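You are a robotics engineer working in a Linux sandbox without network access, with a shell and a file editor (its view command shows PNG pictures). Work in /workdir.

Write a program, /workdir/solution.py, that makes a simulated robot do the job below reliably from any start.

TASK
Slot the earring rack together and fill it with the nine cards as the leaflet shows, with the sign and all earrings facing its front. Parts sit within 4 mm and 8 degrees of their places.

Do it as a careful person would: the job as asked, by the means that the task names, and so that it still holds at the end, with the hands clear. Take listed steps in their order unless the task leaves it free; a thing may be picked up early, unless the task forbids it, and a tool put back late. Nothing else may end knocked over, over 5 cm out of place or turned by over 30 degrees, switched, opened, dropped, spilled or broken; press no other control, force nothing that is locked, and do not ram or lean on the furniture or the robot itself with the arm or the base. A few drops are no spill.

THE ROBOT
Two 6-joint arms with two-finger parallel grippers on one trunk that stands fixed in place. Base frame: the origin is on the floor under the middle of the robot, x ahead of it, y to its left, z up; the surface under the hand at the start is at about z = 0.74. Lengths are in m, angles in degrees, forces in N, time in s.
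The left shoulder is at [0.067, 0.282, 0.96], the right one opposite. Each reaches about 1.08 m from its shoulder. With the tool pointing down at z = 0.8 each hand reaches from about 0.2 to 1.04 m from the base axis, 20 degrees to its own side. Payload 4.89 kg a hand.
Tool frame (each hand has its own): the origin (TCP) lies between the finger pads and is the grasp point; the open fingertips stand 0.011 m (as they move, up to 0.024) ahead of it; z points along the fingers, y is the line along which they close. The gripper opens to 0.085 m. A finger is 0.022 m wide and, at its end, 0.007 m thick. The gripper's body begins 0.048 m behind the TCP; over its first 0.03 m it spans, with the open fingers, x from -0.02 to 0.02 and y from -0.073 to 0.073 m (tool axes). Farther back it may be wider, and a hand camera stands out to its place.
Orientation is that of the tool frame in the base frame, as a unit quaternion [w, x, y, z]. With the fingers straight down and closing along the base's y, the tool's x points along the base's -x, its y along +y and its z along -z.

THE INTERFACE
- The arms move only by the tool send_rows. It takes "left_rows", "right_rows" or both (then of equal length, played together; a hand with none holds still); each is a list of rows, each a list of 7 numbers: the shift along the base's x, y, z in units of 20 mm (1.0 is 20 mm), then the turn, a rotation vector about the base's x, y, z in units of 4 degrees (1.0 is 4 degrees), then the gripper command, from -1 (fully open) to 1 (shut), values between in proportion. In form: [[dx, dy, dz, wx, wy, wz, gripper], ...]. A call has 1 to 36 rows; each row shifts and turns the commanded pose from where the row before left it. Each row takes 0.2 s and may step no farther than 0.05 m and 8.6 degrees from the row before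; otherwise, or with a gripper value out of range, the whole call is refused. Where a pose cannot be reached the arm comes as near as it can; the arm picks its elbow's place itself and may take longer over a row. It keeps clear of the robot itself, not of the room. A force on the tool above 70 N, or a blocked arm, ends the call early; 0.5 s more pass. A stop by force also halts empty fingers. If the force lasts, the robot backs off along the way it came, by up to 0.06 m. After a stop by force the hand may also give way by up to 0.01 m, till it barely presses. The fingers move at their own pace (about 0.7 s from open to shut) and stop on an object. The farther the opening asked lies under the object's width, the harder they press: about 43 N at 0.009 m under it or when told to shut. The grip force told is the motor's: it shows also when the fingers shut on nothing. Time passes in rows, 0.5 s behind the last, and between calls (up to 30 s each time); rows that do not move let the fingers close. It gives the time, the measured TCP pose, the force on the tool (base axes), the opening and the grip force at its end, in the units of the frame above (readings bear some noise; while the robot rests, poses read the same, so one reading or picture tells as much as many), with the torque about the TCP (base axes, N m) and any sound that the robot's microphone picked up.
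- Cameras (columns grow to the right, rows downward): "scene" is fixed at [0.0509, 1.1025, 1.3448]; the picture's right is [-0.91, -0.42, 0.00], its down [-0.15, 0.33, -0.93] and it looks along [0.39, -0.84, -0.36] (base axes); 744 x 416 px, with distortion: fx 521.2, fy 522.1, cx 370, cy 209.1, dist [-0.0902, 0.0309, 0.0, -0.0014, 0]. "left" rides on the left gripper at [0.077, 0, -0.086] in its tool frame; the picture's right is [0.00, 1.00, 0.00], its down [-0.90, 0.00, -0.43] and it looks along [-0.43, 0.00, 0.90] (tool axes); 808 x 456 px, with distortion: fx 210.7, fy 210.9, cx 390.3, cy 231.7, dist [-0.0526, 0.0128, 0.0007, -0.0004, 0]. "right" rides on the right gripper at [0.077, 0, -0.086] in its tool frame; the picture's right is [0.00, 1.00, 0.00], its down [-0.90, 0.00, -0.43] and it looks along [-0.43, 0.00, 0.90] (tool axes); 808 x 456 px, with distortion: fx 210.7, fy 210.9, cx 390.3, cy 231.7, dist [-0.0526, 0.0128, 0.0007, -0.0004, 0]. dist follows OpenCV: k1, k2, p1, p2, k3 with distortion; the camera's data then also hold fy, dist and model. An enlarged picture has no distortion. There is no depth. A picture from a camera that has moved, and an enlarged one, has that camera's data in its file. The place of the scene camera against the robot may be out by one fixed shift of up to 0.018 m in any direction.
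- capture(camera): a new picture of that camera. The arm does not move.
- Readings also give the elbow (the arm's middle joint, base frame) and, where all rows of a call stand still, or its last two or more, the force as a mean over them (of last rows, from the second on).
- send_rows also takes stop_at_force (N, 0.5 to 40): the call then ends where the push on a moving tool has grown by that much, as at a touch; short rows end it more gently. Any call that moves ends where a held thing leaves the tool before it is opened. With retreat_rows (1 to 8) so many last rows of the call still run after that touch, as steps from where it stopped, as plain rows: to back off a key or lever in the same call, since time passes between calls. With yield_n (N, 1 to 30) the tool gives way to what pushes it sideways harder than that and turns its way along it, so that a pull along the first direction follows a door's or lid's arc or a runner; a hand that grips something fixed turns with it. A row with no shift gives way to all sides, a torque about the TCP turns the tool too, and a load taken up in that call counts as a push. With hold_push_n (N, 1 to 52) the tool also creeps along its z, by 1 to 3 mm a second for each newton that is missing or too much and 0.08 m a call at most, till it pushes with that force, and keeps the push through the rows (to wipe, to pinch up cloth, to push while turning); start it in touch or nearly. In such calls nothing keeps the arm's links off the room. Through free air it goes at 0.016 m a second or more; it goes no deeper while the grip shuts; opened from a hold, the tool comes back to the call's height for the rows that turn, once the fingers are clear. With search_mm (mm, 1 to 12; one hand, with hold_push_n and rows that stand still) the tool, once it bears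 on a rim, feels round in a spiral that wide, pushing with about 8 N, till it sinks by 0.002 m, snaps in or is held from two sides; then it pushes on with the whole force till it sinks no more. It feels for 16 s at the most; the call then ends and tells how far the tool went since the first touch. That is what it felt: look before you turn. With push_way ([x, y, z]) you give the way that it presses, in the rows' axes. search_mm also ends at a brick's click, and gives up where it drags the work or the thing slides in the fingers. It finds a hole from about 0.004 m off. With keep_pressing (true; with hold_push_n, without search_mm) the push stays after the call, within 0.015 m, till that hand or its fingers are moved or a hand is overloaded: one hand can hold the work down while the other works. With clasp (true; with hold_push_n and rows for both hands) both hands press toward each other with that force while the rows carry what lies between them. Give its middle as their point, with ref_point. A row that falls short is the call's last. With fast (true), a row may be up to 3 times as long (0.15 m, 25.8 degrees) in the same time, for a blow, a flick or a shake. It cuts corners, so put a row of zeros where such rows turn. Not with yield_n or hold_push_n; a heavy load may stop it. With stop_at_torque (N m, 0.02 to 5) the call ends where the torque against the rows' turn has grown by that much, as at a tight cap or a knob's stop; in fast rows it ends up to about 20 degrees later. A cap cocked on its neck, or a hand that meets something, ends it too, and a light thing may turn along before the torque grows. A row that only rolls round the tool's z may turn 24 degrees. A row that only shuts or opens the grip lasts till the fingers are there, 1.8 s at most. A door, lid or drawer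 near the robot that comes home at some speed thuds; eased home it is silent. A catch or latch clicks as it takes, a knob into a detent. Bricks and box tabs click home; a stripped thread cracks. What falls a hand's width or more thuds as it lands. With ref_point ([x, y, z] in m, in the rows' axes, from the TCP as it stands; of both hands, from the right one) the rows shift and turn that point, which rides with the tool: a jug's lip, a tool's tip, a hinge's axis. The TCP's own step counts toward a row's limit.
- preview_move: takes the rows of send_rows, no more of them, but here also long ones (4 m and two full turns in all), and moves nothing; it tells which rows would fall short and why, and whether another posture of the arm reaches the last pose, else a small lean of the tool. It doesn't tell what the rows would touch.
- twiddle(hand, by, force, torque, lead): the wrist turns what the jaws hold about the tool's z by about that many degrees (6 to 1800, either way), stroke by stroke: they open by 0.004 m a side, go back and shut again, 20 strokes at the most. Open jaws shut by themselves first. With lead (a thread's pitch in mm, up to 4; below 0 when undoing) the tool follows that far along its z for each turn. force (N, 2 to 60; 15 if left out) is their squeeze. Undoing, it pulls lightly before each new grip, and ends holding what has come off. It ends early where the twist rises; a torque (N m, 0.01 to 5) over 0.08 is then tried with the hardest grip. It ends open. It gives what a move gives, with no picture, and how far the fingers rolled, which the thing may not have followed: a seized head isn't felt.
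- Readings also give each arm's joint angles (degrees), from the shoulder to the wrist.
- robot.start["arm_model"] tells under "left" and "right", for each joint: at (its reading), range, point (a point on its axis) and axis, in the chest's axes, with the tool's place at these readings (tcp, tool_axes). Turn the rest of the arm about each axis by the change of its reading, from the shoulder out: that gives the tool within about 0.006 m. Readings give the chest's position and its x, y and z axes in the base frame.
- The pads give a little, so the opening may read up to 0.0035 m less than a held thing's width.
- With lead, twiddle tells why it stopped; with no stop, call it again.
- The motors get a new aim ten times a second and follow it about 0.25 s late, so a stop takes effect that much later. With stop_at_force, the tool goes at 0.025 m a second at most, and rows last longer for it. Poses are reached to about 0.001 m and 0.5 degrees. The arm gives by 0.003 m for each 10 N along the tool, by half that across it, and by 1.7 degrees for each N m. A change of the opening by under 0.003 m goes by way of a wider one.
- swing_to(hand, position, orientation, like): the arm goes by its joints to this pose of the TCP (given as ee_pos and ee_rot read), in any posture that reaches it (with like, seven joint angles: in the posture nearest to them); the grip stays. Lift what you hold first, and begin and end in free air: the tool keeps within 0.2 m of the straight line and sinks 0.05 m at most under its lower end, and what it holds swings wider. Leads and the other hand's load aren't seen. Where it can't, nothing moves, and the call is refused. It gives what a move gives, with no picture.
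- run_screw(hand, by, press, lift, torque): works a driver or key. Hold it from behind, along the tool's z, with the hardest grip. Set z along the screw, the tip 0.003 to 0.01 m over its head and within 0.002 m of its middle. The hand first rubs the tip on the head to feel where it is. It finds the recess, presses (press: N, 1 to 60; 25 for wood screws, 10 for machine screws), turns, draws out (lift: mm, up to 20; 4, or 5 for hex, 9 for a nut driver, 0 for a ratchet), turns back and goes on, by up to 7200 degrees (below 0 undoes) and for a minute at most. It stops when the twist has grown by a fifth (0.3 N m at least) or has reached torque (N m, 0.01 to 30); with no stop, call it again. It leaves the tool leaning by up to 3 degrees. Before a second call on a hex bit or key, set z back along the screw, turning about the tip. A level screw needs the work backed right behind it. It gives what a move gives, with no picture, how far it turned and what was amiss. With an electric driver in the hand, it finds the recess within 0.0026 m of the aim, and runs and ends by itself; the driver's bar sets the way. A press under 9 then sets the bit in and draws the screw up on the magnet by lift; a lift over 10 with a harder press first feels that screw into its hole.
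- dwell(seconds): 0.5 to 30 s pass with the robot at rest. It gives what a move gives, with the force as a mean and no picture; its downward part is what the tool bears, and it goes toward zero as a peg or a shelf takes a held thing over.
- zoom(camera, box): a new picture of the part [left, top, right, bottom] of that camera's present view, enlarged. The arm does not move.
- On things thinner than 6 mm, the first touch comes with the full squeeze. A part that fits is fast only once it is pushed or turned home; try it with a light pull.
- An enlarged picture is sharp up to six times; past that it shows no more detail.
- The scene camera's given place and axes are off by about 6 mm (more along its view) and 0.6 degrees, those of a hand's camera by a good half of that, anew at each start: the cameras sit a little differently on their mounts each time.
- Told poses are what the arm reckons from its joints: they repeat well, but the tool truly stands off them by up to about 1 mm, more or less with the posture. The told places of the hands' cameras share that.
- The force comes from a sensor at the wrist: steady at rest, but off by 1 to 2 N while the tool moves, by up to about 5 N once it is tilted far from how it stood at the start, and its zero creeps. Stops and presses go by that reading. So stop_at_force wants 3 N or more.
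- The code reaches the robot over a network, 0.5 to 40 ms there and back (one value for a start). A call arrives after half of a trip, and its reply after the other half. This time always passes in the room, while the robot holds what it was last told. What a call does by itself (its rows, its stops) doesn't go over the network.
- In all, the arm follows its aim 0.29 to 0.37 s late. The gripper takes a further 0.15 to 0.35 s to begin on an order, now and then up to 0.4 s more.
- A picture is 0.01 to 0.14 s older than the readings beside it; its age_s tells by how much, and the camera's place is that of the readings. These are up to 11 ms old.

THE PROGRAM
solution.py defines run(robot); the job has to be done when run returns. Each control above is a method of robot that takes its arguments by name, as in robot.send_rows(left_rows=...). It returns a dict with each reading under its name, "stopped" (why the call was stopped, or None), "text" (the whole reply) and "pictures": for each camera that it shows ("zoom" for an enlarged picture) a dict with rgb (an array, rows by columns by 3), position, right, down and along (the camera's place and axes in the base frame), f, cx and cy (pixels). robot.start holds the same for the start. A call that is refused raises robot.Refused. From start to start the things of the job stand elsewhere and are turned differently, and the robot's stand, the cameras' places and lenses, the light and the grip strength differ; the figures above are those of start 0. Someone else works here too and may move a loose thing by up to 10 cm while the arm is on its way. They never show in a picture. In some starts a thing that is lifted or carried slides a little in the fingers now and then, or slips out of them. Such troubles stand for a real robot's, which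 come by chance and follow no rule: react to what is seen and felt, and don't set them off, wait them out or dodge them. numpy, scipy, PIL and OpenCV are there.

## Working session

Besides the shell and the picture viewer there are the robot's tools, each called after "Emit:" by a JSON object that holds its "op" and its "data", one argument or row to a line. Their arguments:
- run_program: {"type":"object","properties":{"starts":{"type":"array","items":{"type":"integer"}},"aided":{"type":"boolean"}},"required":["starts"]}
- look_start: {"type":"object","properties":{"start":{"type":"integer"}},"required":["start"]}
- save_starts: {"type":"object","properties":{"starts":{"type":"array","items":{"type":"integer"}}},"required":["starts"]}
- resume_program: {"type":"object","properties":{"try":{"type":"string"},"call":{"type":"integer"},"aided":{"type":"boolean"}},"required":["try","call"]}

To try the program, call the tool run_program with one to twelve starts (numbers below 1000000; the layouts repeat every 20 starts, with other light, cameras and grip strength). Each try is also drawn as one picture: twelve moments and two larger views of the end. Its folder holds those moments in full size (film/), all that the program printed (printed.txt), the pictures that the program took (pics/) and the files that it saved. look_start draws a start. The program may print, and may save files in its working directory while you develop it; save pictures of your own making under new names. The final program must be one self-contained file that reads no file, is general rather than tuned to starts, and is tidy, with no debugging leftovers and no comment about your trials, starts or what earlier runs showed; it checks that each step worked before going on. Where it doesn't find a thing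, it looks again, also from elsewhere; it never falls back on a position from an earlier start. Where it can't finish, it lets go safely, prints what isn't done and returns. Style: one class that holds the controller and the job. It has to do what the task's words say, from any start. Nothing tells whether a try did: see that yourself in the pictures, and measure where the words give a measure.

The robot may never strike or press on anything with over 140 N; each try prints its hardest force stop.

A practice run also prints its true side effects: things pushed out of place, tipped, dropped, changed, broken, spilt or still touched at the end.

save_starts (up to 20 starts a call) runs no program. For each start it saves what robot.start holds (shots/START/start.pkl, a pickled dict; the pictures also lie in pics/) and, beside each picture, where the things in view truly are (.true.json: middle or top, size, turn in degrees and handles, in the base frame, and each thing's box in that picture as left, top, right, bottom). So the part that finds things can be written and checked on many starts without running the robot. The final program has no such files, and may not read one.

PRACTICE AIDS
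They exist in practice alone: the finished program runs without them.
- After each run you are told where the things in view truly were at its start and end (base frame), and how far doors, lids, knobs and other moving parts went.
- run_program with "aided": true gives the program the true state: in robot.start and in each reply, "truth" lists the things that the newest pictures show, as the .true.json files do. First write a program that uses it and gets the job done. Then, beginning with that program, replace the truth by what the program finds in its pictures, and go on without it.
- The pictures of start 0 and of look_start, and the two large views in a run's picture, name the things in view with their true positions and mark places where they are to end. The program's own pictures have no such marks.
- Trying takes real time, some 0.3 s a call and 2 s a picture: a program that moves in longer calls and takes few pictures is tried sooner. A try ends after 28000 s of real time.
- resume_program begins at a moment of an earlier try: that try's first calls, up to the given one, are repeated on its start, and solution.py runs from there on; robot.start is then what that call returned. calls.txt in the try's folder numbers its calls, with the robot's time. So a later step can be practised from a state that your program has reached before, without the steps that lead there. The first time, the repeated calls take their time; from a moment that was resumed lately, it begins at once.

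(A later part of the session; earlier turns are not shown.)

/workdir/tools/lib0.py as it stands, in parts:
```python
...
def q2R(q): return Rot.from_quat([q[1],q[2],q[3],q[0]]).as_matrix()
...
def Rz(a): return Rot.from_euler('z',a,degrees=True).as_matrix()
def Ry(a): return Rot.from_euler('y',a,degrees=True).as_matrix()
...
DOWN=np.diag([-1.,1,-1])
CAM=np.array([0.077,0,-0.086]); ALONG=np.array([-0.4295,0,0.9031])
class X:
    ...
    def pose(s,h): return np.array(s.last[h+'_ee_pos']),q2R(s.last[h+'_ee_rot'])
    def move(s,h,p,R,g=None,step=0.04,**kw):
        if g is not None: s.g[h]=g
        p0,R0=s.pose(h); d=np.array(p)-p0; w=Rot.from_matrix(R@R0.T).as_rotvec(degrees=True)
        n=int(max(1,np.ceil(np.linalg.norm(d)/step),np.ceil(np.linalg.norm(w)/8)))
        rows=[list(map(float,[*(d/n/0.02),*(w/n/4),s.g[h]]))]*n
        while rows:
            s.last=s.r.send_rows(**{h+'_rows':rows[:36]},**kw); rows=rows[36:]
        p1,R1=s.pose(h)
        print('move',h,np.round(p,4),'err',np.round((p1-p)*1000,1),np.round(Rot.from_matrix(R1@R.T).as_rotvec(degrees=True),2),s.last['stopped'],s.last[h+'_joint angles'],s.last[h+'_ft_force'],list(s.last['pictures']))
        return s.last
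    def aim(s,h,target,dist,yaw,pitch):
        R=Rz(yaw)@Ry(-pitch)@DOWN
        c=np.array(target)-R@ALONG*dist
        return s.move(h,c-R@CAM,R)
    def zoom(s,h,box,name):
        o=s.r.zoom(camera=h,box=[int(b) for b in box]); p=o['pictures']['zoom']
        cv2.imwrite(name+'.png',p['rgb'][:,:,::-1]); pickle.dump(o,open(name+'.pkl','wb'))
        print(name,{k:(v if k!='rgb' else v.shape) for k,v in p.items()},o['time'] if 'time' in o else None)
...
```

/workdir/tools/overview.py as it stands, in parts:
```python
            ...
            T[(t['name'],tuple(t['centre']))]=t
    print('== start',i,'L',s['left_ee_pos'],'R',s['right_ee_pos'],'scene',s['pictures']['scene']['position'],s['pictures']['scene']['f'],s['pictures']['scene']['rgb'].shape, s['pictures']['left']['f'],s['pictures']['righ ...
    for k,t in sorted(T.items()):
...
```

View /workdir/view/a.jpg

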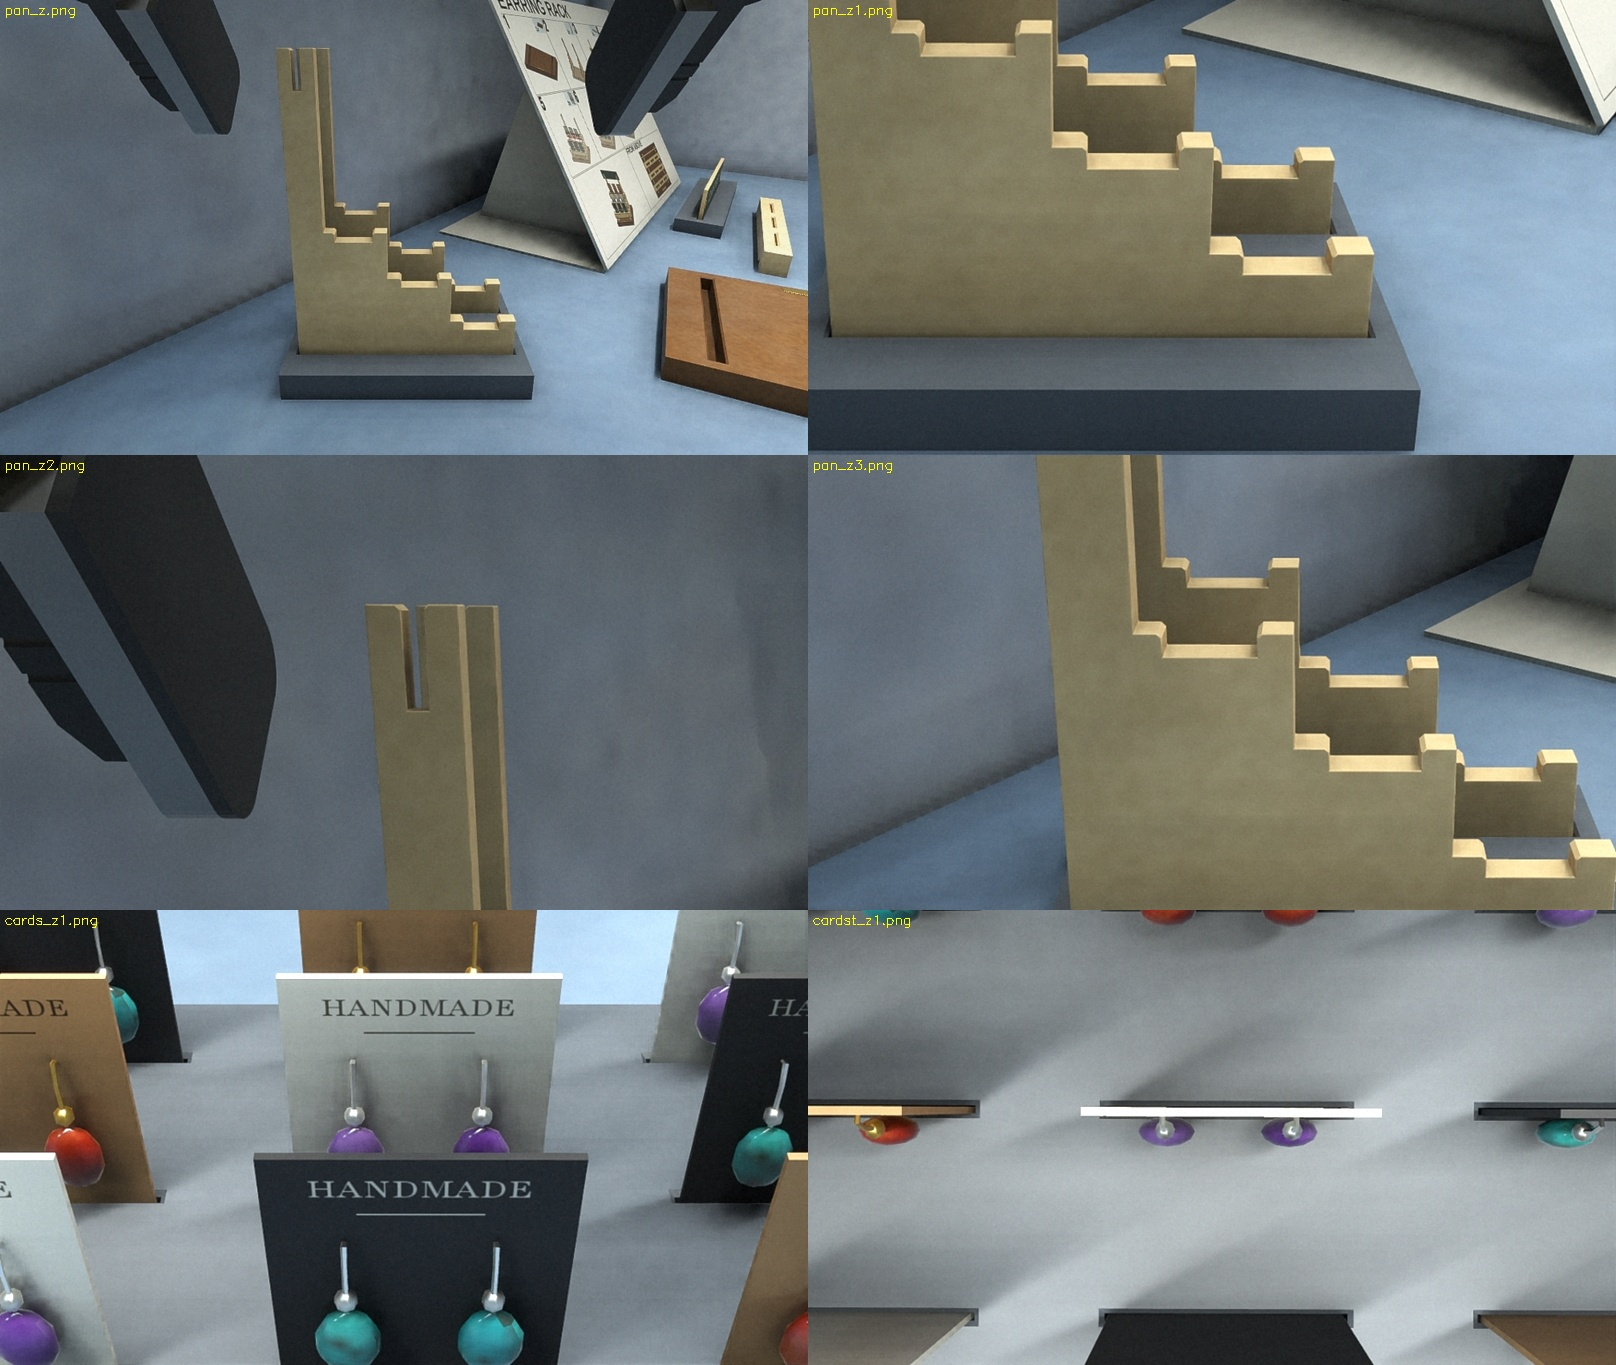

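View /workdir/view/b.jpg

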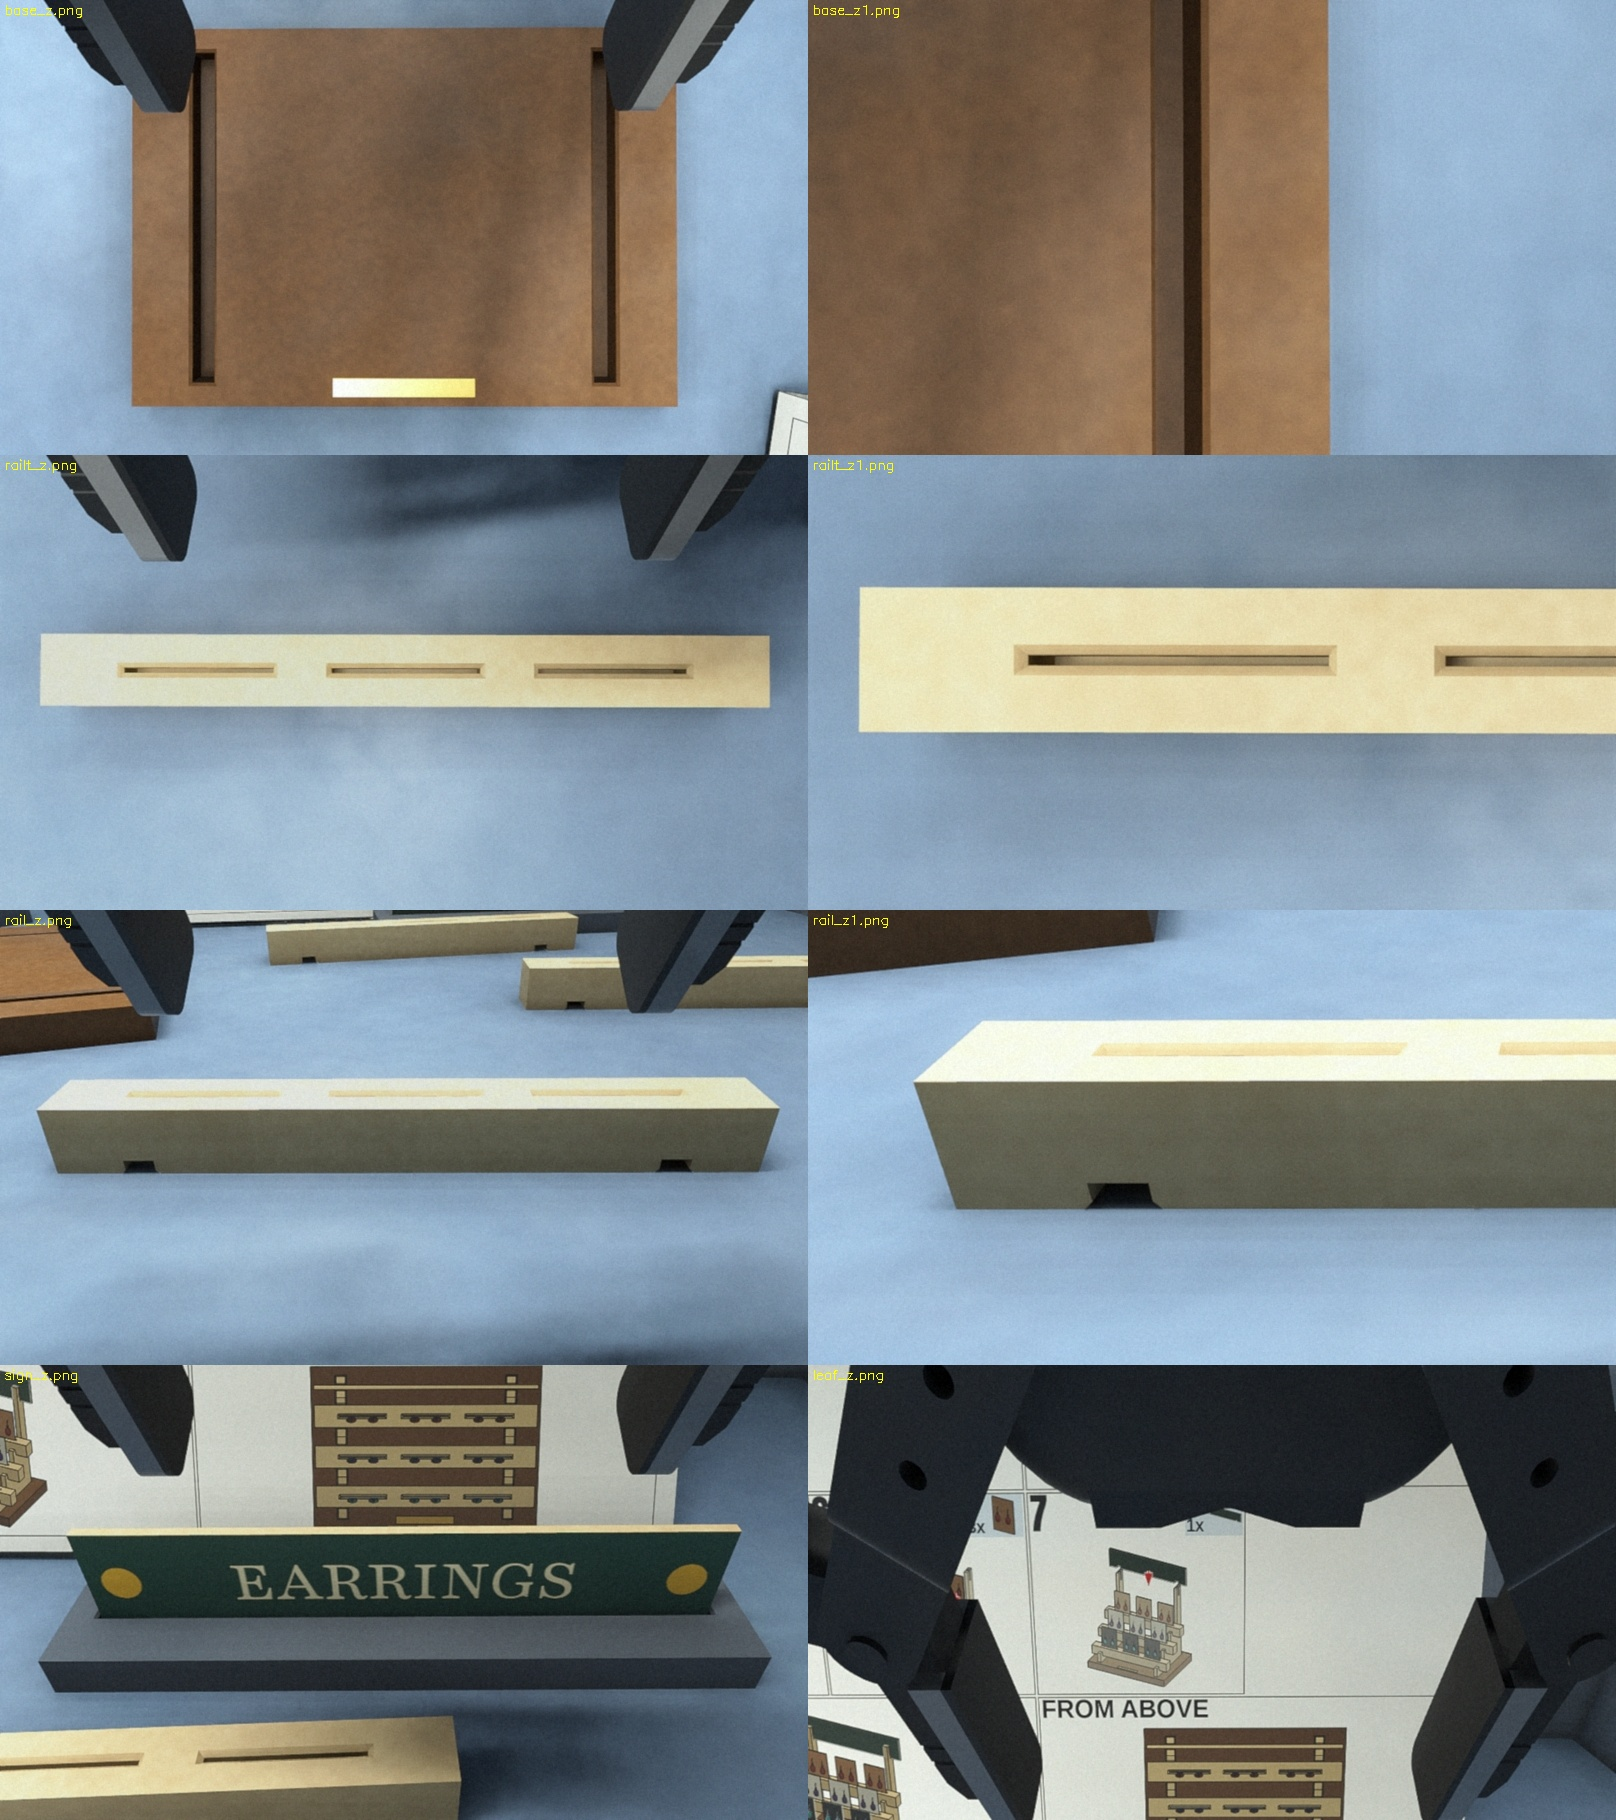

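```bash
cd /workdir; cat > tools/reach.py <<'E'
import pickle, json, numpy as np
from lib0 import *
def ik(h,p,R):
    s=1 if h=='left' else -1
    B=np.array([0.06,0.42*s,0.96]); W=np.array(p)-0.242*R[:,2]-B
    r=np.hypot(W[0],W[1])
    if r<0.14: return None
    az=np.arctan2(W[1],W[0])+s*np.arcsin(0.134/r)
    e=np.array([np.cos(az),np.sin(az),0]); n=np.array([-e[1],e[0],0])
    u=np.cross(R[:,2],n); 
    sn=np.linalg.norm(u); u=u/sn
    W1=W-0.1*u; a,b=W1@e,W1[2]; d=np.hypot(a,b)
    # wrist 3: angle of the tool's -x from u about z
    q7=np.degrees(np.arctan2(np.cross(u,-R[:,0])@R[:,2],u@-R[:,0]))
    return d,q7,np.degrees(np.arcsin(min(1,sn)))
def truth(i):
    T={}
    for c in ('scene','left','right'):
        for t in json.load(open(f'/workdir/shots/{i}/pics/000_{c}.true.json'))['things']:
            T[(t['name'],tuple(t['centre']))]=t
    return list(T.values())
if __name__=='__main__':
  print(ik('left',[0.6158,0.3133,1.0847],DOWN), ik('right',[0.7255,-0.0279,0.8975],Rz(100)@Ry(25)@DOWN))
  for i in range(20):
    T=truth(i); base=[t for t in T if 'base' in t['name']][0]; pans=[t for t in T if 'panel' in t['name']]
    bc=np.array(base['centre']); bc[2]=0.746; RB=Rz(base['yaw'])
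    out=f"{i:2d} yaw {base['yaw']:5.0f} "
    for name,gp in (('post',[0,0.059,0.185]),('step2',[0,-0.01,0.05])):
        out+=' | '+name
        for t in pans:
            c=np.array(t['centre']); c[2]=0.746; RP=Rz(t['yaw'])
            for tilt in range(0,91,5):
                G=Rz(90)@Ry(-tilt)@DOWN
                if max(ik('left',c+RP@gp+[0,0,dz],RP@G)[0] for dz in (0,0.04))<0.80: break
            ds=[ik('left',bc+RB@(np.array(gp)+[sx,0,0.03]),RB@G) for sx in (-0.085,0.085)]
            out+=f" t{tilt:2d} "+'/'.join(f"{d[0]:.2f}" for d in ds)
    G=DOWN
    out+=' | cards %.3f'%max(ik('left',bc+RB@[sx,sy,sz+0.02],RB@G)[0] for sx in (-.064,.064) for sy,sz in((-.05,.09),(-.01,.12),(.03,.15)))
    out+=' R post %.3f'%max(ik('right',bc+RB@[sx,0.059,0.21],RB@G)[0] for sx in (-.085,.085))
    sg=[t for t in T if 'sign' in t['name']][0]
    out+=' sign %.3f'%ik('right',np.array(sg['centre'])+[0,0,0.04],G)[0]
    print(out)
E
cd tools; python3 reach.py
```

```text
(np.float64(0.5803792334638636), np.float64(2.828828963337304), np.float64(90.0)) (np.float64(0.7242559534398495), np.float64(-70.5052335175706), np.float64(66.27090196734555))
 0 yaw  -114  | post t 0 0.73/0.76 t 0 0.73/0.76 | step2 t 0 0.63/0.66 t 0 0.63/0.66 | cards 0.714 R post 0.758 sign 0.644
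 1 yaw   179  | post t30 0.71/0.58 t25 0.72/0.60 | step2 t 5 0.71/0.58 t 5 0.71/0.58 | cards 0.750 R post 0.610 sign 0.641
 2 yaw    93  | post t 5 0.71/0.59 t 0 0.70/0.58 | step2 t 0 0.70/0.59 t 0 0.70/0.59 | cards 0.721 R post 0.581 sign 0.648
 3 yaw   102  | post t 0 0.71/0.58 t 0 0.71/0.58 | step2 t 0 0.72/0.59 t 0 0.72/0.59 | cards 0.731 R post 0.618 sign 0.534
 4 yaw    12  | post t 5 0.64/0.73 t10 0.66/0.75 | step2 t 0 0.64/0.73 t 0 0.64/0.73 | cards 0.755 R post 0.665 sign 0.534
 5 yaw   -39  | post t 5 0.45/0.60 t 5 0.45/0.60 | step2 t 0 0.39/0.56 t 0 0.39/0.56 | cards 0.565 R post 0.617 sign 0.564
 6 yaw    52  | post t 0 0.55/0.54 t 0 0.55/0.54 | step2 t 0 0.57/0.57 t 0 0.57/0.57 | cards 0.612 R post 0.679 sign 0.662
 7 yaw    10  | post t55 0.83/0.92 t90 0.91/1.01 | step2 t20 0.74/0.85 t90 0.97/1.06 | cards 0.807 R post 0.788 sign 0.695
 8 yaw   102  | post t25 0.81/0.69 t50 0.87/0.76 | step2 t 0 0.75/0.62 t20 0.80/0.68 | cards 0.760 R post 0.609 sign 0.632
 9 yaw    98  | post t 5 0.63/0.50 t10 0.64/0.51 | step2 t 0 0.61/0.47 t 0 0.61/0.47 | cards 0.622 R post 0.507 sign 0.675
10 yaw   -79  | post t 0 0.47/0.60 t 0 0.47/0.60 | step2 t 0 0.38/0.53 t 0 0.38/0.53 | cards 0.554 R post 0.572 sign 0.529
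11 yaw    23  | post t 0 0.53/0.61 t 0 0.53/0.61 | step2 t 0 0.55/0.62 t 0 0.55/0.62 | cards 0.653 R post 0.670 sign 0.537
12 yaw    14  | post t 0 0.65/0.76 t 0 0.65/0.76 | step2 t 0 0.66/0.77 t 0 0.66/0.77 | cards 0.792 R post 0.786 sign 0.643
13 yaw   -14  | post t10 0.61/0.76 t10 0.61/0.76 | step2 t 0 0.58/0.74 t 0 0.58/0.74 | cards 0.740 R post 0.773 sign 0.646
14 yaw   156  | post t40 0.65/0.49 t35 0.65/0.50 | step2 t15 0.63/0.47 t10 0.64/0.48 | cards 0.667 R post 0.531 sign 0.722
15 yaw  -167  | post t20 0.71/0.60 t15 0.73/0.62 | step2 t 0 0.70/0.59 t 0 0.70/0.59 | cards 0.731 R post 0.711 sign 0.638
16 yaw    18  | post t 0 0.50/0.60 t 0 0.50/0.60 | step2 t 0 0.52/0.61 t 0 0.52/0.61 | cards 0.635 R post 0.714 sign 0.624
17 yaw   176  | post t 0 0.76/0.63 t 0 0.76/0.63 | step2 t 0 0.69/0.55 t 0 0.69/0.55 | cards 0.715 R post 0.670 sign 0.601
18 yaw    38  | post t 0 0.54/0.58 t 0 0.54/0.58 | step2 t 0 0.56/0.60 t 0 0.56/0.60 | cards 0.635 R post 0.700 sign 0.551
19 yaw   -22  | post t 0 0.55/0.71 t 0 0.55/0.71 | step2 t 0 0.52/0.69 t 0 0.52/0.69 | cards 0.680 R post 0.766 sign 0.606
```

```bash
cd /workdir; cat > tools/rect.py <<'E'
import pickle,numpy as np,cv2
from lib0 import *
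def rect(pk,o,ex,ey,xr,yr,s):
    p=pickle.load(open(pk,'rb'))['pictures']['zoom']
    X,Y=np.meshgrid(np.arange(xr[0],xr[1],1/s),np.arange(yr[1],yr[0],-1/s))
    P=o+X[...,None]/1000*ex+Y[...,None]/1000*ey-p['position']
    z=P@p['along']; u=p['cx']+p['f']*(P@p['right'])/z; v=p['cy']+p['f']*(P@p['down'])/z
    return cv2.remap(p['rgb'][:,:,::-1].copy(),u.astype('f4'),v.astype('f4'),cv2.INTER_CUBIC)
if __name__=='__main__':
    R=Rz(-53); o=np.array([0.969,0.136,0.746])+R@[-0.0045,0,0]
    im=None
    for n in ('pan_z','pan_z1','pan_z2','pan_z3'):
        a=rect(f'/workdir/runs/004_start7/{n}.pkl',o,R[:,1],np.array([0,0,1.]),(-90,90),(-15,215),6)
        im=a if im is None else np.where(cv2.erode(a.max(2),np.ones((7,7)))[...,None]>0,a,im)
    g=cv2.GaussianBlur(im.astype('f4'),(0,0),1)
    for x in range(-90,90,10):
        cv2.line(im,((x+90)*6,0),((x+90)*6,8),(0,255,255)); cv2.putText(im,str(x),((x+90)*6,20),0,0.4,(0,255,255))
    for y in range(-10,215,10):
        cv2.line(im,(0,(215-y)*6),(8,(215-y)*6),(0,255,255)); cv2.putText(im,str(y),(10,(215-y)*6),0,0.4,(0,255,255))
    cv2.imwrite('/workdir/view/a.jpg',im)
    def prof(line,c0,sg):
        d=np.linalg.norm(np.gradient(line,axis=0),axis=1)
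        return [(round(c0+sg*(i+0.5*(d[i-1]-d[i+1])/(d[i-1]-2*d[i]+d[i+1]))/6,2),int(d[i])) for i in range(1,len(d)-1) if d[i]>d[i-1] and d[i]>=d[i+1] and d[i]>5]
    for z in (18,25,29,45,57,61,75,89,93,120,190,198): print('z',z,prof(g[(215-z)*6-2:(215-z)*6+3].mean(0),-90,1))
    for y in (-66,-50,-35,-27,-10,5,13,30,44,52,59,66): print('y',y,prof(g[:,(y+90)*6-4:(y+90)*6+5].mean(1),215,-1))
E
cd tools; python3 rect.py | sed 's/np.float..//g'
```

```text
z 18 [((-78.27), 17), ((-72.58), 7), ((-72.22), 6), ((67.35), 31), ((67.98), 11), ((73.48), 5)]
z 25 [((-75.24), 17), ((-72.36), 13), ((-71.85), 8), ((67.35), 13)]
z 29 [((-73.47), 15), ((-72.4), 14), ((-71.88), 11), ((67.29), 13)]
z 45 [((-66.89), 21), ((-61.86), 25), ((-60.96), 5), ((-60.47), 23), ((-30.61), 31), ((-30.02), 6), ((67.26), 10)]
z 57 [((-61.71), 22), ((-60.23), 8), ((-30.62), 36), ((-30.03), 8), ((67.29), 10)]
z 61 [((-60.39), 28), ((-50.91), 15), ((-49.65), 23), ((-32.67), 48), ((-30.58), 29), ((-29.97), 6), ((67.19), 12), ((78.49), 5)]
z 75 [((-25.37), 21), ((8.99), 45), ((9.57), 14), ((67.1), 11)]
z 89 [((-67.62), 8), ((-61.46), 6), ((-60.64), 10), ((-59.97), 12), ((-59.14), 13), ((-25.56), 20), ((-19.31), 16), ((-18.17), 25), ((0.54), 45), ((1.35), 30), ((8.02), 9), ((8.96), 32), ((9.56), 15), ((67.03), 9)]
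z 93 [((-67.28), 7), ((-45.37), 9), ((-44.61), 10), ((-43.84), 9), ((-42.88), 7), ((-38.26), 6), ((7.54), 26), ((8.07), 22), ((8.94), 29), ((9.54), 16), ((17.82), 11), ((19.52), 16), ((20.65), 6), ((39.62), 5), ((40.3), 28), ((67.22), 7)]
z 120 [((-65.24), 7), ((-48.61), 26), ((38.67), 12), ((39.71), 23), ((45.7), 40), ((47.34), 21), ((67.16), 9)]
z 190 [((-89.84), 10), ((-85.87), 12), ((-85.14), 12), ((-83.8), 9), ((-82.92), 52), ((-81.78), 10), ((-80.51), 6), ((-73.75), 5), ((-72.55), 5), ((-68.46), 13), ((-67.33), 20), ((-65.99), 8), ((-65.31), 5), ((-63.39), 40), ((-62.51), 6), ((-61.65), 14), ((-27.69), 6), ((38.45), 14), ((39.53), 14), ((45.6), 22), ((47.22), 13), ((54.59), 5), ((56.18), 13), ((57.61), 15), ((59.28), 21), ((66.99), 8), ((87.3), 33)]
z 198 [((-88.82), 6), ((-88.07), 39), ((-87.05), 40), ((-86.29), 8), ((-81.39), 10), ((-80.59), 13), ((-76.48), 19), ((-67.91), 6), ((-66.64), 6), ((-64.87), 57), ((-64.09), 9), ((-61.75), 8), ((-60.99), 9), ((-60.22), 7), ((-59.15), 37), ((-57.39), 13), ((38.44), 15), ((39.57), 19), ((45.6), 21), ((47.15), 17), ((54.55), 6), ((56.14), 8), ((57.63), 9), ((59.1), 17), ((59.66), 12), ((67.0), 9), ((88.45), 25)]
y -66 [((202.6), 45), ((192.01), 13), ((190.82), 21), ((189.67), 6), ((186.5), 6), ((185.28), 15), ((184.24), 9), ((181.54), 5), ((87.45), 56), ((85.78), 17), ((85.0), 5), ((48.26), 5), ((42.94), 57), ((37.77), 49), ((13.02), 5), ((12.18), 18), ((-3.9), 30)]
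y -50 [((214.64), 9), ((125.01), 5), ((106.95), 5), ((91.53), 48), ((89.96), 16), ((63.0), 10), ((59.73), 9), ((59.08), 37), ((43.52), 10), ((37.76), 6), ((37.15), 67), ((36.58), 6), ((31.84), 52), ((12.2), 18), ((-3.92), 27)]
y -35 [((115.25), 6), ((106.13), 17), ((95.39), 49), ((93.81), 15), ((62.97), 38), ((59.86), 6), ((59.15), 65), ((43.0), 68), ((38.48), 5), ((37.76), 54), ((13.44), 5), ((12.18), 16), ((-3.91), 24)]
y -27 [((111.46), 11), ((101.75), 22), ((97.44), 46), ((95.93), 16), ((72.02), 46), ((67.72), 48), ((13.44), 5), ((12.21), 13), ((-3.92), 25)]
y -10 [((140.58), 7), ((103.37), 10), ((87.48), 56), ((86.85), 7), ((84.94), 5), ((84.28), 60), ((66.25), 73), ((61.8), 46), ((22.54), 5), ((12.2), 9), ((-3.89), 25)]
y 5 [((140.58), 10), ((96.04), 13), ((92.36), 49), ((89.83), 6), ((89.27), 54), ((72.06), 72), ((71.32), 5), ((68.36), 7), ((67.73), 47), ((22.52), 5), ((12.22), 8), ((-3.9), 24)]
y 13 [((140.59), 11), ((116.8), 58), ((114.42), 49), ((101.12), 61), ((97.81), 44), ((12.21), 9), ((-3.87), 24)]
y 30 [((140.59), 11), ((111.94), 28), ((109.46), 43), ((95.35), 67), ((91.85), 38), ((12.26), 9), ((-3.88), 22)]
y 44 [((201.65), 13), ((201.16), 20), ((140.58), 6), ((101.15), 54), ((98.57), 5), ((97.79), 40), ((12.28), 11), ((-3.82), 22)]
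y 52 [((201.85), 21), ((201.34), 21), ((140.6), 9), ((13.3), 5), ((12.28), 9), ((-3.8), 23)]
y 59 [((201.71), 26), ((200.52), 27), ((180.02), 18), ((179.32), 9), ((140.58), 9), ((12.26), 7), ((-3.82), 23)]
y 66 [((201.89), 14), ((201.42), 17), ((140.58), 8), ((12.24), 8), ((-3.83), 23)]
```

View /workdir/view/a.jpg

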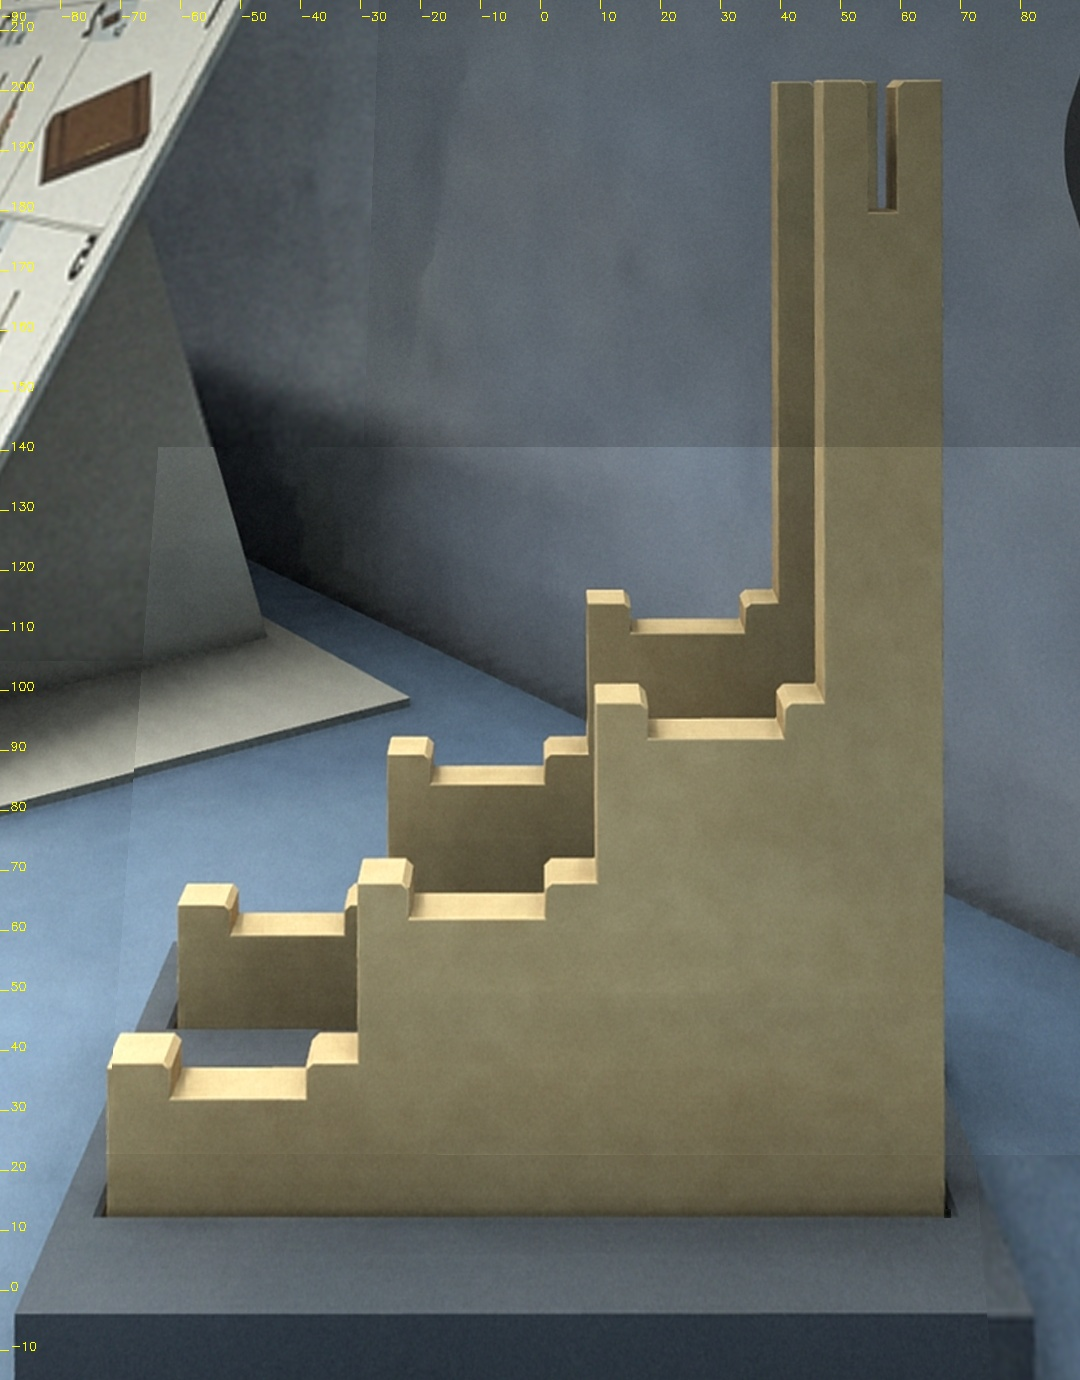

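```bash
cd /workdir; python3 - <<'E'
import pickle,sys,numpy as np
sys.path.insert(0,'tools')
from lib0 import *
np.set_printoptions(precision=4,suppress=True)
for i in range(6):
    s=pickle.load(open(f'shots/{i}/start.pkl','rb'))
    for h in ('left','right'):
        p=s['pictures'][h]; R=q2R(s[h+'_ee_rot'])
        print(i,h,R.T@(p['position']-s[h+'_ee_pos']),R.T@p['along'],R.T@p['right'],p['f'],p['cx'],p['cy'],p['dist'])
E
cat tools/lib0.py > solution.py; cat >> solution.py <<'E'
def box(x,h,P,w):
    p,R=x.pose(h); c=p+R@CAM; d=R.T@(np.array(P)-c)
    z=d@ALONG; u=390.3+210.7*d[1]/z; v=231.7+210.9*(d@np.array([-0.9031,0,-0.4295]))/z
    return [u-w/2,v-w*0.28,u+w/2,v+w*0.28]
def run(robot):
    x=X(robot)
    def rows(h,r,**k):
        x.last=robot.send_rows(**{h+'_rows':r},**k); print(r[0],len(r),x.last['time'],x.last[h+'_ee_pos'],x.last[h+'_ee_rot'],x.last[h+'_gripper_width'],x.last[h+'_ft_force'])
    x.move('left',[0.55,0.05,1.0],DOWN)
    for k in range(3): rows('left',[[0,0,0,0,0,0,-1]])
    for k in range(5): rows('left',[[0.015,0,0,0,0,0,-1]])
    for k in range(5): rows('left',[[-0.015,0,0,0,0,0,-1]])
    for k in range(4): rows('left',[[0,0.015,0,0,0,0.05,-1]])
    for k in range(4): rows('left',[[0,-0.015,0,0,0,-0.05,-1]])
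    for k in range(3): rows('left',[[0,0,0,0,0,0,-1]])
    P=[0.55,0.05,1.07]
    x.aim('right',P,0.35,90,64.6)
    x.zoom('right',box(x,'right',P,400),'side')
    for g in (0,0.5,0.7,0.9,1):
        rows('left',[[0,0,0,0,0,0,g]]); x.g['left']=g
    x.zoom('right',box(x,'right',P,400),'side_c')
    x.zoom('left',[0,0,808,456],'own_c')
    x.move('left',[0.55,0.05,1.0],Rz(90)@DOWN)
    x.zoom('right',box(x,'right',P,400),'front_c')
    rows('left',[[0,0,0,0,0,0,0.5]])
    x.zoom('right',box(x,'right',P,400),'front_h')
    x.zoom('left',[0,0,808,456],'own_h')
    rows('left',[[0,0,0,0,0,0,-1]]); x.g['left']=-1
    x.zoom('right',box(x,'right',P,400),'front_o')
    x.zoom('left',[0,0,808,456],'own_o')
E
```

```text
0 left [ 0.0765  0.0003 -0.0857] [-0.4295 -0.0014  0.9031] [-0.0024  1.      0.0004] 210.7 390.3 231.7 [-0.0526  0.0128  0.0007 -0.0004  0.    ]
0 right [ 0.0758  0.0009 -0.0867] [-0.4293 -0.0016  0.9031] [-0.0026  1.      0.0005] 210.7 390.3 231.7 [-0.0526  0.0128  0.0007 -0.0004  0.    ]
1 left [ 0.0771 -0.0009 -0.0857] [-0.4322 -0.0005  0.9018] [-0.001   1.      0.0001] 210.7 390.3 231.7 [-0.0526  0.0128  0.0007 -0.0004  0.    ]
1 right [ 0.0771 -0.0016 -0.0872] [-0.4309 -0.0011  0.9024] [-0.0022  1.      0.0002] 210.7 390.3 231.7 [-0.0526  0.0128  0.0007 -0.0004  0.    ]
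2 left [ 0.0772 -0.0001 -0.0859] [-0.4313 -0.0002  0.9022] [0.0004 1.     0.0004] 210.7 390.3 231.7 [-0.0526  0.0128  0.0007 -0.0004  0.    ]
2 right [ 0.0777 -0.0009 -0.0868] [-0.431   0.0002  0.9024] [0.002  1.     0.0008] 210.7 390.3 231.7 [-0.0526  0.0128  0.0007 -0.0004  0.    ]
3 left [ 0.0761 -0.0001 -0.086 ] [-0.4301  0.0005  0.9028] [ 0.0003  1.     -0.0005] 210.7 390.3 231.7 [-0.0526  0.0128  0.0007 -0.0004  0.    ]
3 right [ 0.0757  0.0003 -0.0869] [-0.4302  0.0012  0.9027] [ 0.0014  1.     -0.0006] 210.7 390.3 231.7 [-0.0526  0.0128  0.0007 -0.0004  0.    ]
4 left [ 0.0777  0.0003 -0.086 ] [-0.4285 -0.      0.9036] [-0.      1.     -0.0001] 210.7 390.3 231.7 [-0.0526  0.0128  0.0007 -0.0004  0.    ]
4 right [ 0.0792  0.0005 -0.0863] [-0.43    0.0015  0.9028] [ 0.0022  1.     -0.0006] 210.7 390.3 231.7 [-0.0526  0.0128  0.0007 -0.0004  0.    ]
5 left [ 0.0771 -0.0003 -0.0861] [-0.4305 -0.0006  0.9026] [0.0006 1.     0.001 ] 210.7 390.3 231.7 [-0.0526  0.0128  0.0007 -0.0004  0.    ]
5 right [ 0.0781  0.     -0.0868] [-0.4306 -0.0005  0.9025] [0.0001 1.     0.0006] 210.7 390.3 231.7 [-0.0526  0.0128  0.0007 -0.0004  0.    ]
```

Emit:
{"op": "run_program", "data": {
  "starts": [3],
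  "aided": true
}}

```text
start 3: the program ran to its end; ended at 41 s after 42 calls; force stops 0; side effects: none; picture: runs/005_start3/film.png
truly, at the start (base frame, m): rack base middle [0.649, -0.04, 0.749], turned 102.0 degrees; stepped side panel middle [0.745, 0.233, 0.846], turned -87.0 degrees; stepped side panel middle [0.748, 0.179, 0.846], turned -87.0 degrees; slotted rail middle [0.345, -0.136, 0.751], turned -64.0 degrees; black earring card middle [0.397, 0.128, 0.779], turned -72.0 degrees; black earring card middle [0.457, 0.072, 0.779], turned -72.0 degrees; black earring card middle [0.45, 0.221, 0.779], turned -72.0 degrees; slotted rail middle [0.516, -0.36, 0.751], turned -95.0 degrees; white earring card middle [0.374, 0.196, 0.779], turned -72.0 degrees; white earring card middle [0.435, 0.14, 0.779], turned -72.0 degrees; white earring card middle [0.495, 0.085, 0.779], turned -72.0 degrees; slotted rail middle [0.605, -0.3, 0.751], turned -101.0 degrees; brown earring card middle [0.419, 0.059, 0.779], turned -72.0 degrees; brown earring card middle [0.412, 0.209, 0.779], turned -72.0 degrees; brown earring card middle [0.473, 0.153, 0.779], turned -72.0 degrees; green sign middle [0.699, -0.375, 0.769], turned -79.0 degrees
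truly, at the end (base frame, m): rack base middle [0.649, -0.04, 0.749], turned 102.0 degrees; stepped side panel middle [0.745, 0.233, 0.846], turned -87.0 degrees; stepped side panel middle [0.748, 0.179, 0.846], turned -87.0 degrees; slotted rail middle [0.345, -0.136, 0.751], turned -64.0 degrees; black earring card middle [0.397, 0.128, 0.779], turned -72.0 degrees; black earring card middle [0.457, 0.072, 0.779], turned -72.0 degrees; black earring card middle [0.45, 0.221, 0.779], turned -72.0 degrees; slotted rail middle [0.516, -0.36, 0.751], turned -95.0 degrees; white earring card middle [0.374, 0.196, 0.779], turned -72.0 degrees; white earring card middle [0.435, 0.14, 0.779], turned -72.0 degrees; white earring card middle [0.495, 0.085, 0.779], turned -72.0 degrees; slotted rail middle [0.605, -0.3, 0.751], turned -101.0 degrees; brown earring card middle [0.419, 0.059, 0.779], turned -72.0 degrees; brown earring card middle [0.412, 0.209, 0.779], turned -72.0 degrees; brown earring card middle [0.473, 0.153, 0.779], turned -72.0 degrees; green sign middle [0.699, -0.375, 0.769], turned -79.0 degrees
1.0008] [0.0, 0.0, 1.0, 0.0] 0.0133 [-0.2, 0.4, 0.1]
[0, 0, 0, 0, 0, 0, 0.9] 1 33.8 [0.5505, 0.0503, 1.0009] [0.0, 0.0, 1.0, 0.0] 0.004 [-0.2, 0.2, -0.1]
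[0, 0, 0, 0, 0, 0, 1] 1 34.9 [0.5505, 0.0503, 1.0009] [0.0, 0.0, 1.0, 0.0] 0.0 [-0.4, 0.6, -0.3]
side_c {'position': array([ 0.5505, -0.3001,  1.0717]), 'right': array([-1.    ,  0.0021, -0.0026]), 'down': array([-0.0027, -0.003 ,  1.    ]), 'along': array([0.0021, 1.    , 0.0029]), 'f': 405.3, 'cx': 403.9, 'cy': 229.6, 'age_s': 0.046, 'rgb': (455, 808, 3)} None
own_c {'position': array([0.4744, 0.0503, 1.0866]), 'right': array([1.e-04, 1.e+00, 4.e-04]), 'down': array([ 9.029e-01, -2.000e-04,  4.297e-01]), 'along': array([ 4.297e-01,  2.000e-04, -9.029e-01]), 'f': 200.7, 'cx': 393.3, 'cy': 232.0, 'age_s': 0.032, 'rgb': (455, 808, 3)} None
move left [0.55 0.05 1.  ] err [ 0.5  0.2 -0.8] [ 0.    0.16 -0.16] None [24.4, 17.5, 0.0, 90.9, 108.4, 90.0, 114.3] [-0.5, 0.0, 0.1] []
front_c {'position': array([ 0.5505, -0.3001,  1.0717]), 'right': array([-1.    ,  0.0021, -0.0027]), 'down': array([-0.0027, -0.003 ,  1.    ]), 'along': array([0.0021, 1.    , 0.0029]), 'f': 405.3, 'cx': 403.9, 'cy': 229.6, 'age_s': 0.038, 'rgb': (455, 808, 3)} None
[0, 0, 0, 0, 0, 0, 0.5] 1 39.5 [0.5504, 0.0502, 0.9992] [-0.001, -0.706, 0.708, 0.001] 0.0208 [-0.6, 0.0, -0.1]
front_h {'position': array([ 0.5505, -0.3001,  1.0717]), 'right': array([-1.    ,  0.0021, -0.0027]), 'down': array([-0.0027, -0.0029,  1.    ]), 'along': array([0.0021, 1.    , 0.0028]), 'f': 405.3, 'cx': 403.9, 'cy': 229.6, 'age_s': 0.04, 'rgb': (455, 808, 3)} None
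own_h {'position': array([ 0.5513, -0.0266,  1.0848]), 'right': array([-1.    ,  0.0011,  0.0022]), 'down': array([0.0019, 0.9023, 0.4311]), 'along': array([-0.0015,  0.4311, -0.9023]), 'f': 200.7, 'cx': 393.3, 'cy': 232.0, 'age_s': 0.049, 'rgb': (455, 808, 3)} None
[0, 0, 0, 0, 0, 0, -1] 1 41.2 [0.5505, 0.0502, 0.9992] [-0.001, -0.706, 0.708, 0.001] 0.0853 [-0.5, 0.1, 0.0]
front_o {'position': array([ 0.5505, -0.3001,  1.0717]), 'right': array([-1.    ,  0.0021, -0.0026]), 'down': array([-0.0026, -0.0029,  1.    ]), 'along': array([0.0021, 1.    , 0.0028]), 'f': 405.3, 'cx': 403.9, 'cy': 229.6, 'age_s': 0.027, 'rgb': (455, 808, 3)} None
own_o {'position': array([ 0.5513, -0.0266,  1.0848]), 'right': array([-1.    ,  0.0011,  0.0022]), 'down': array([0.0019, 0.9023, 0.4311]), 'along': array([-0.0015,  0.4311, -0.9023]), 'f': 200.7, 'cx': 393.3, 'cy': 232.0, 'age_s': 0.036, 'rgb': (455, 808, 3)} None
```

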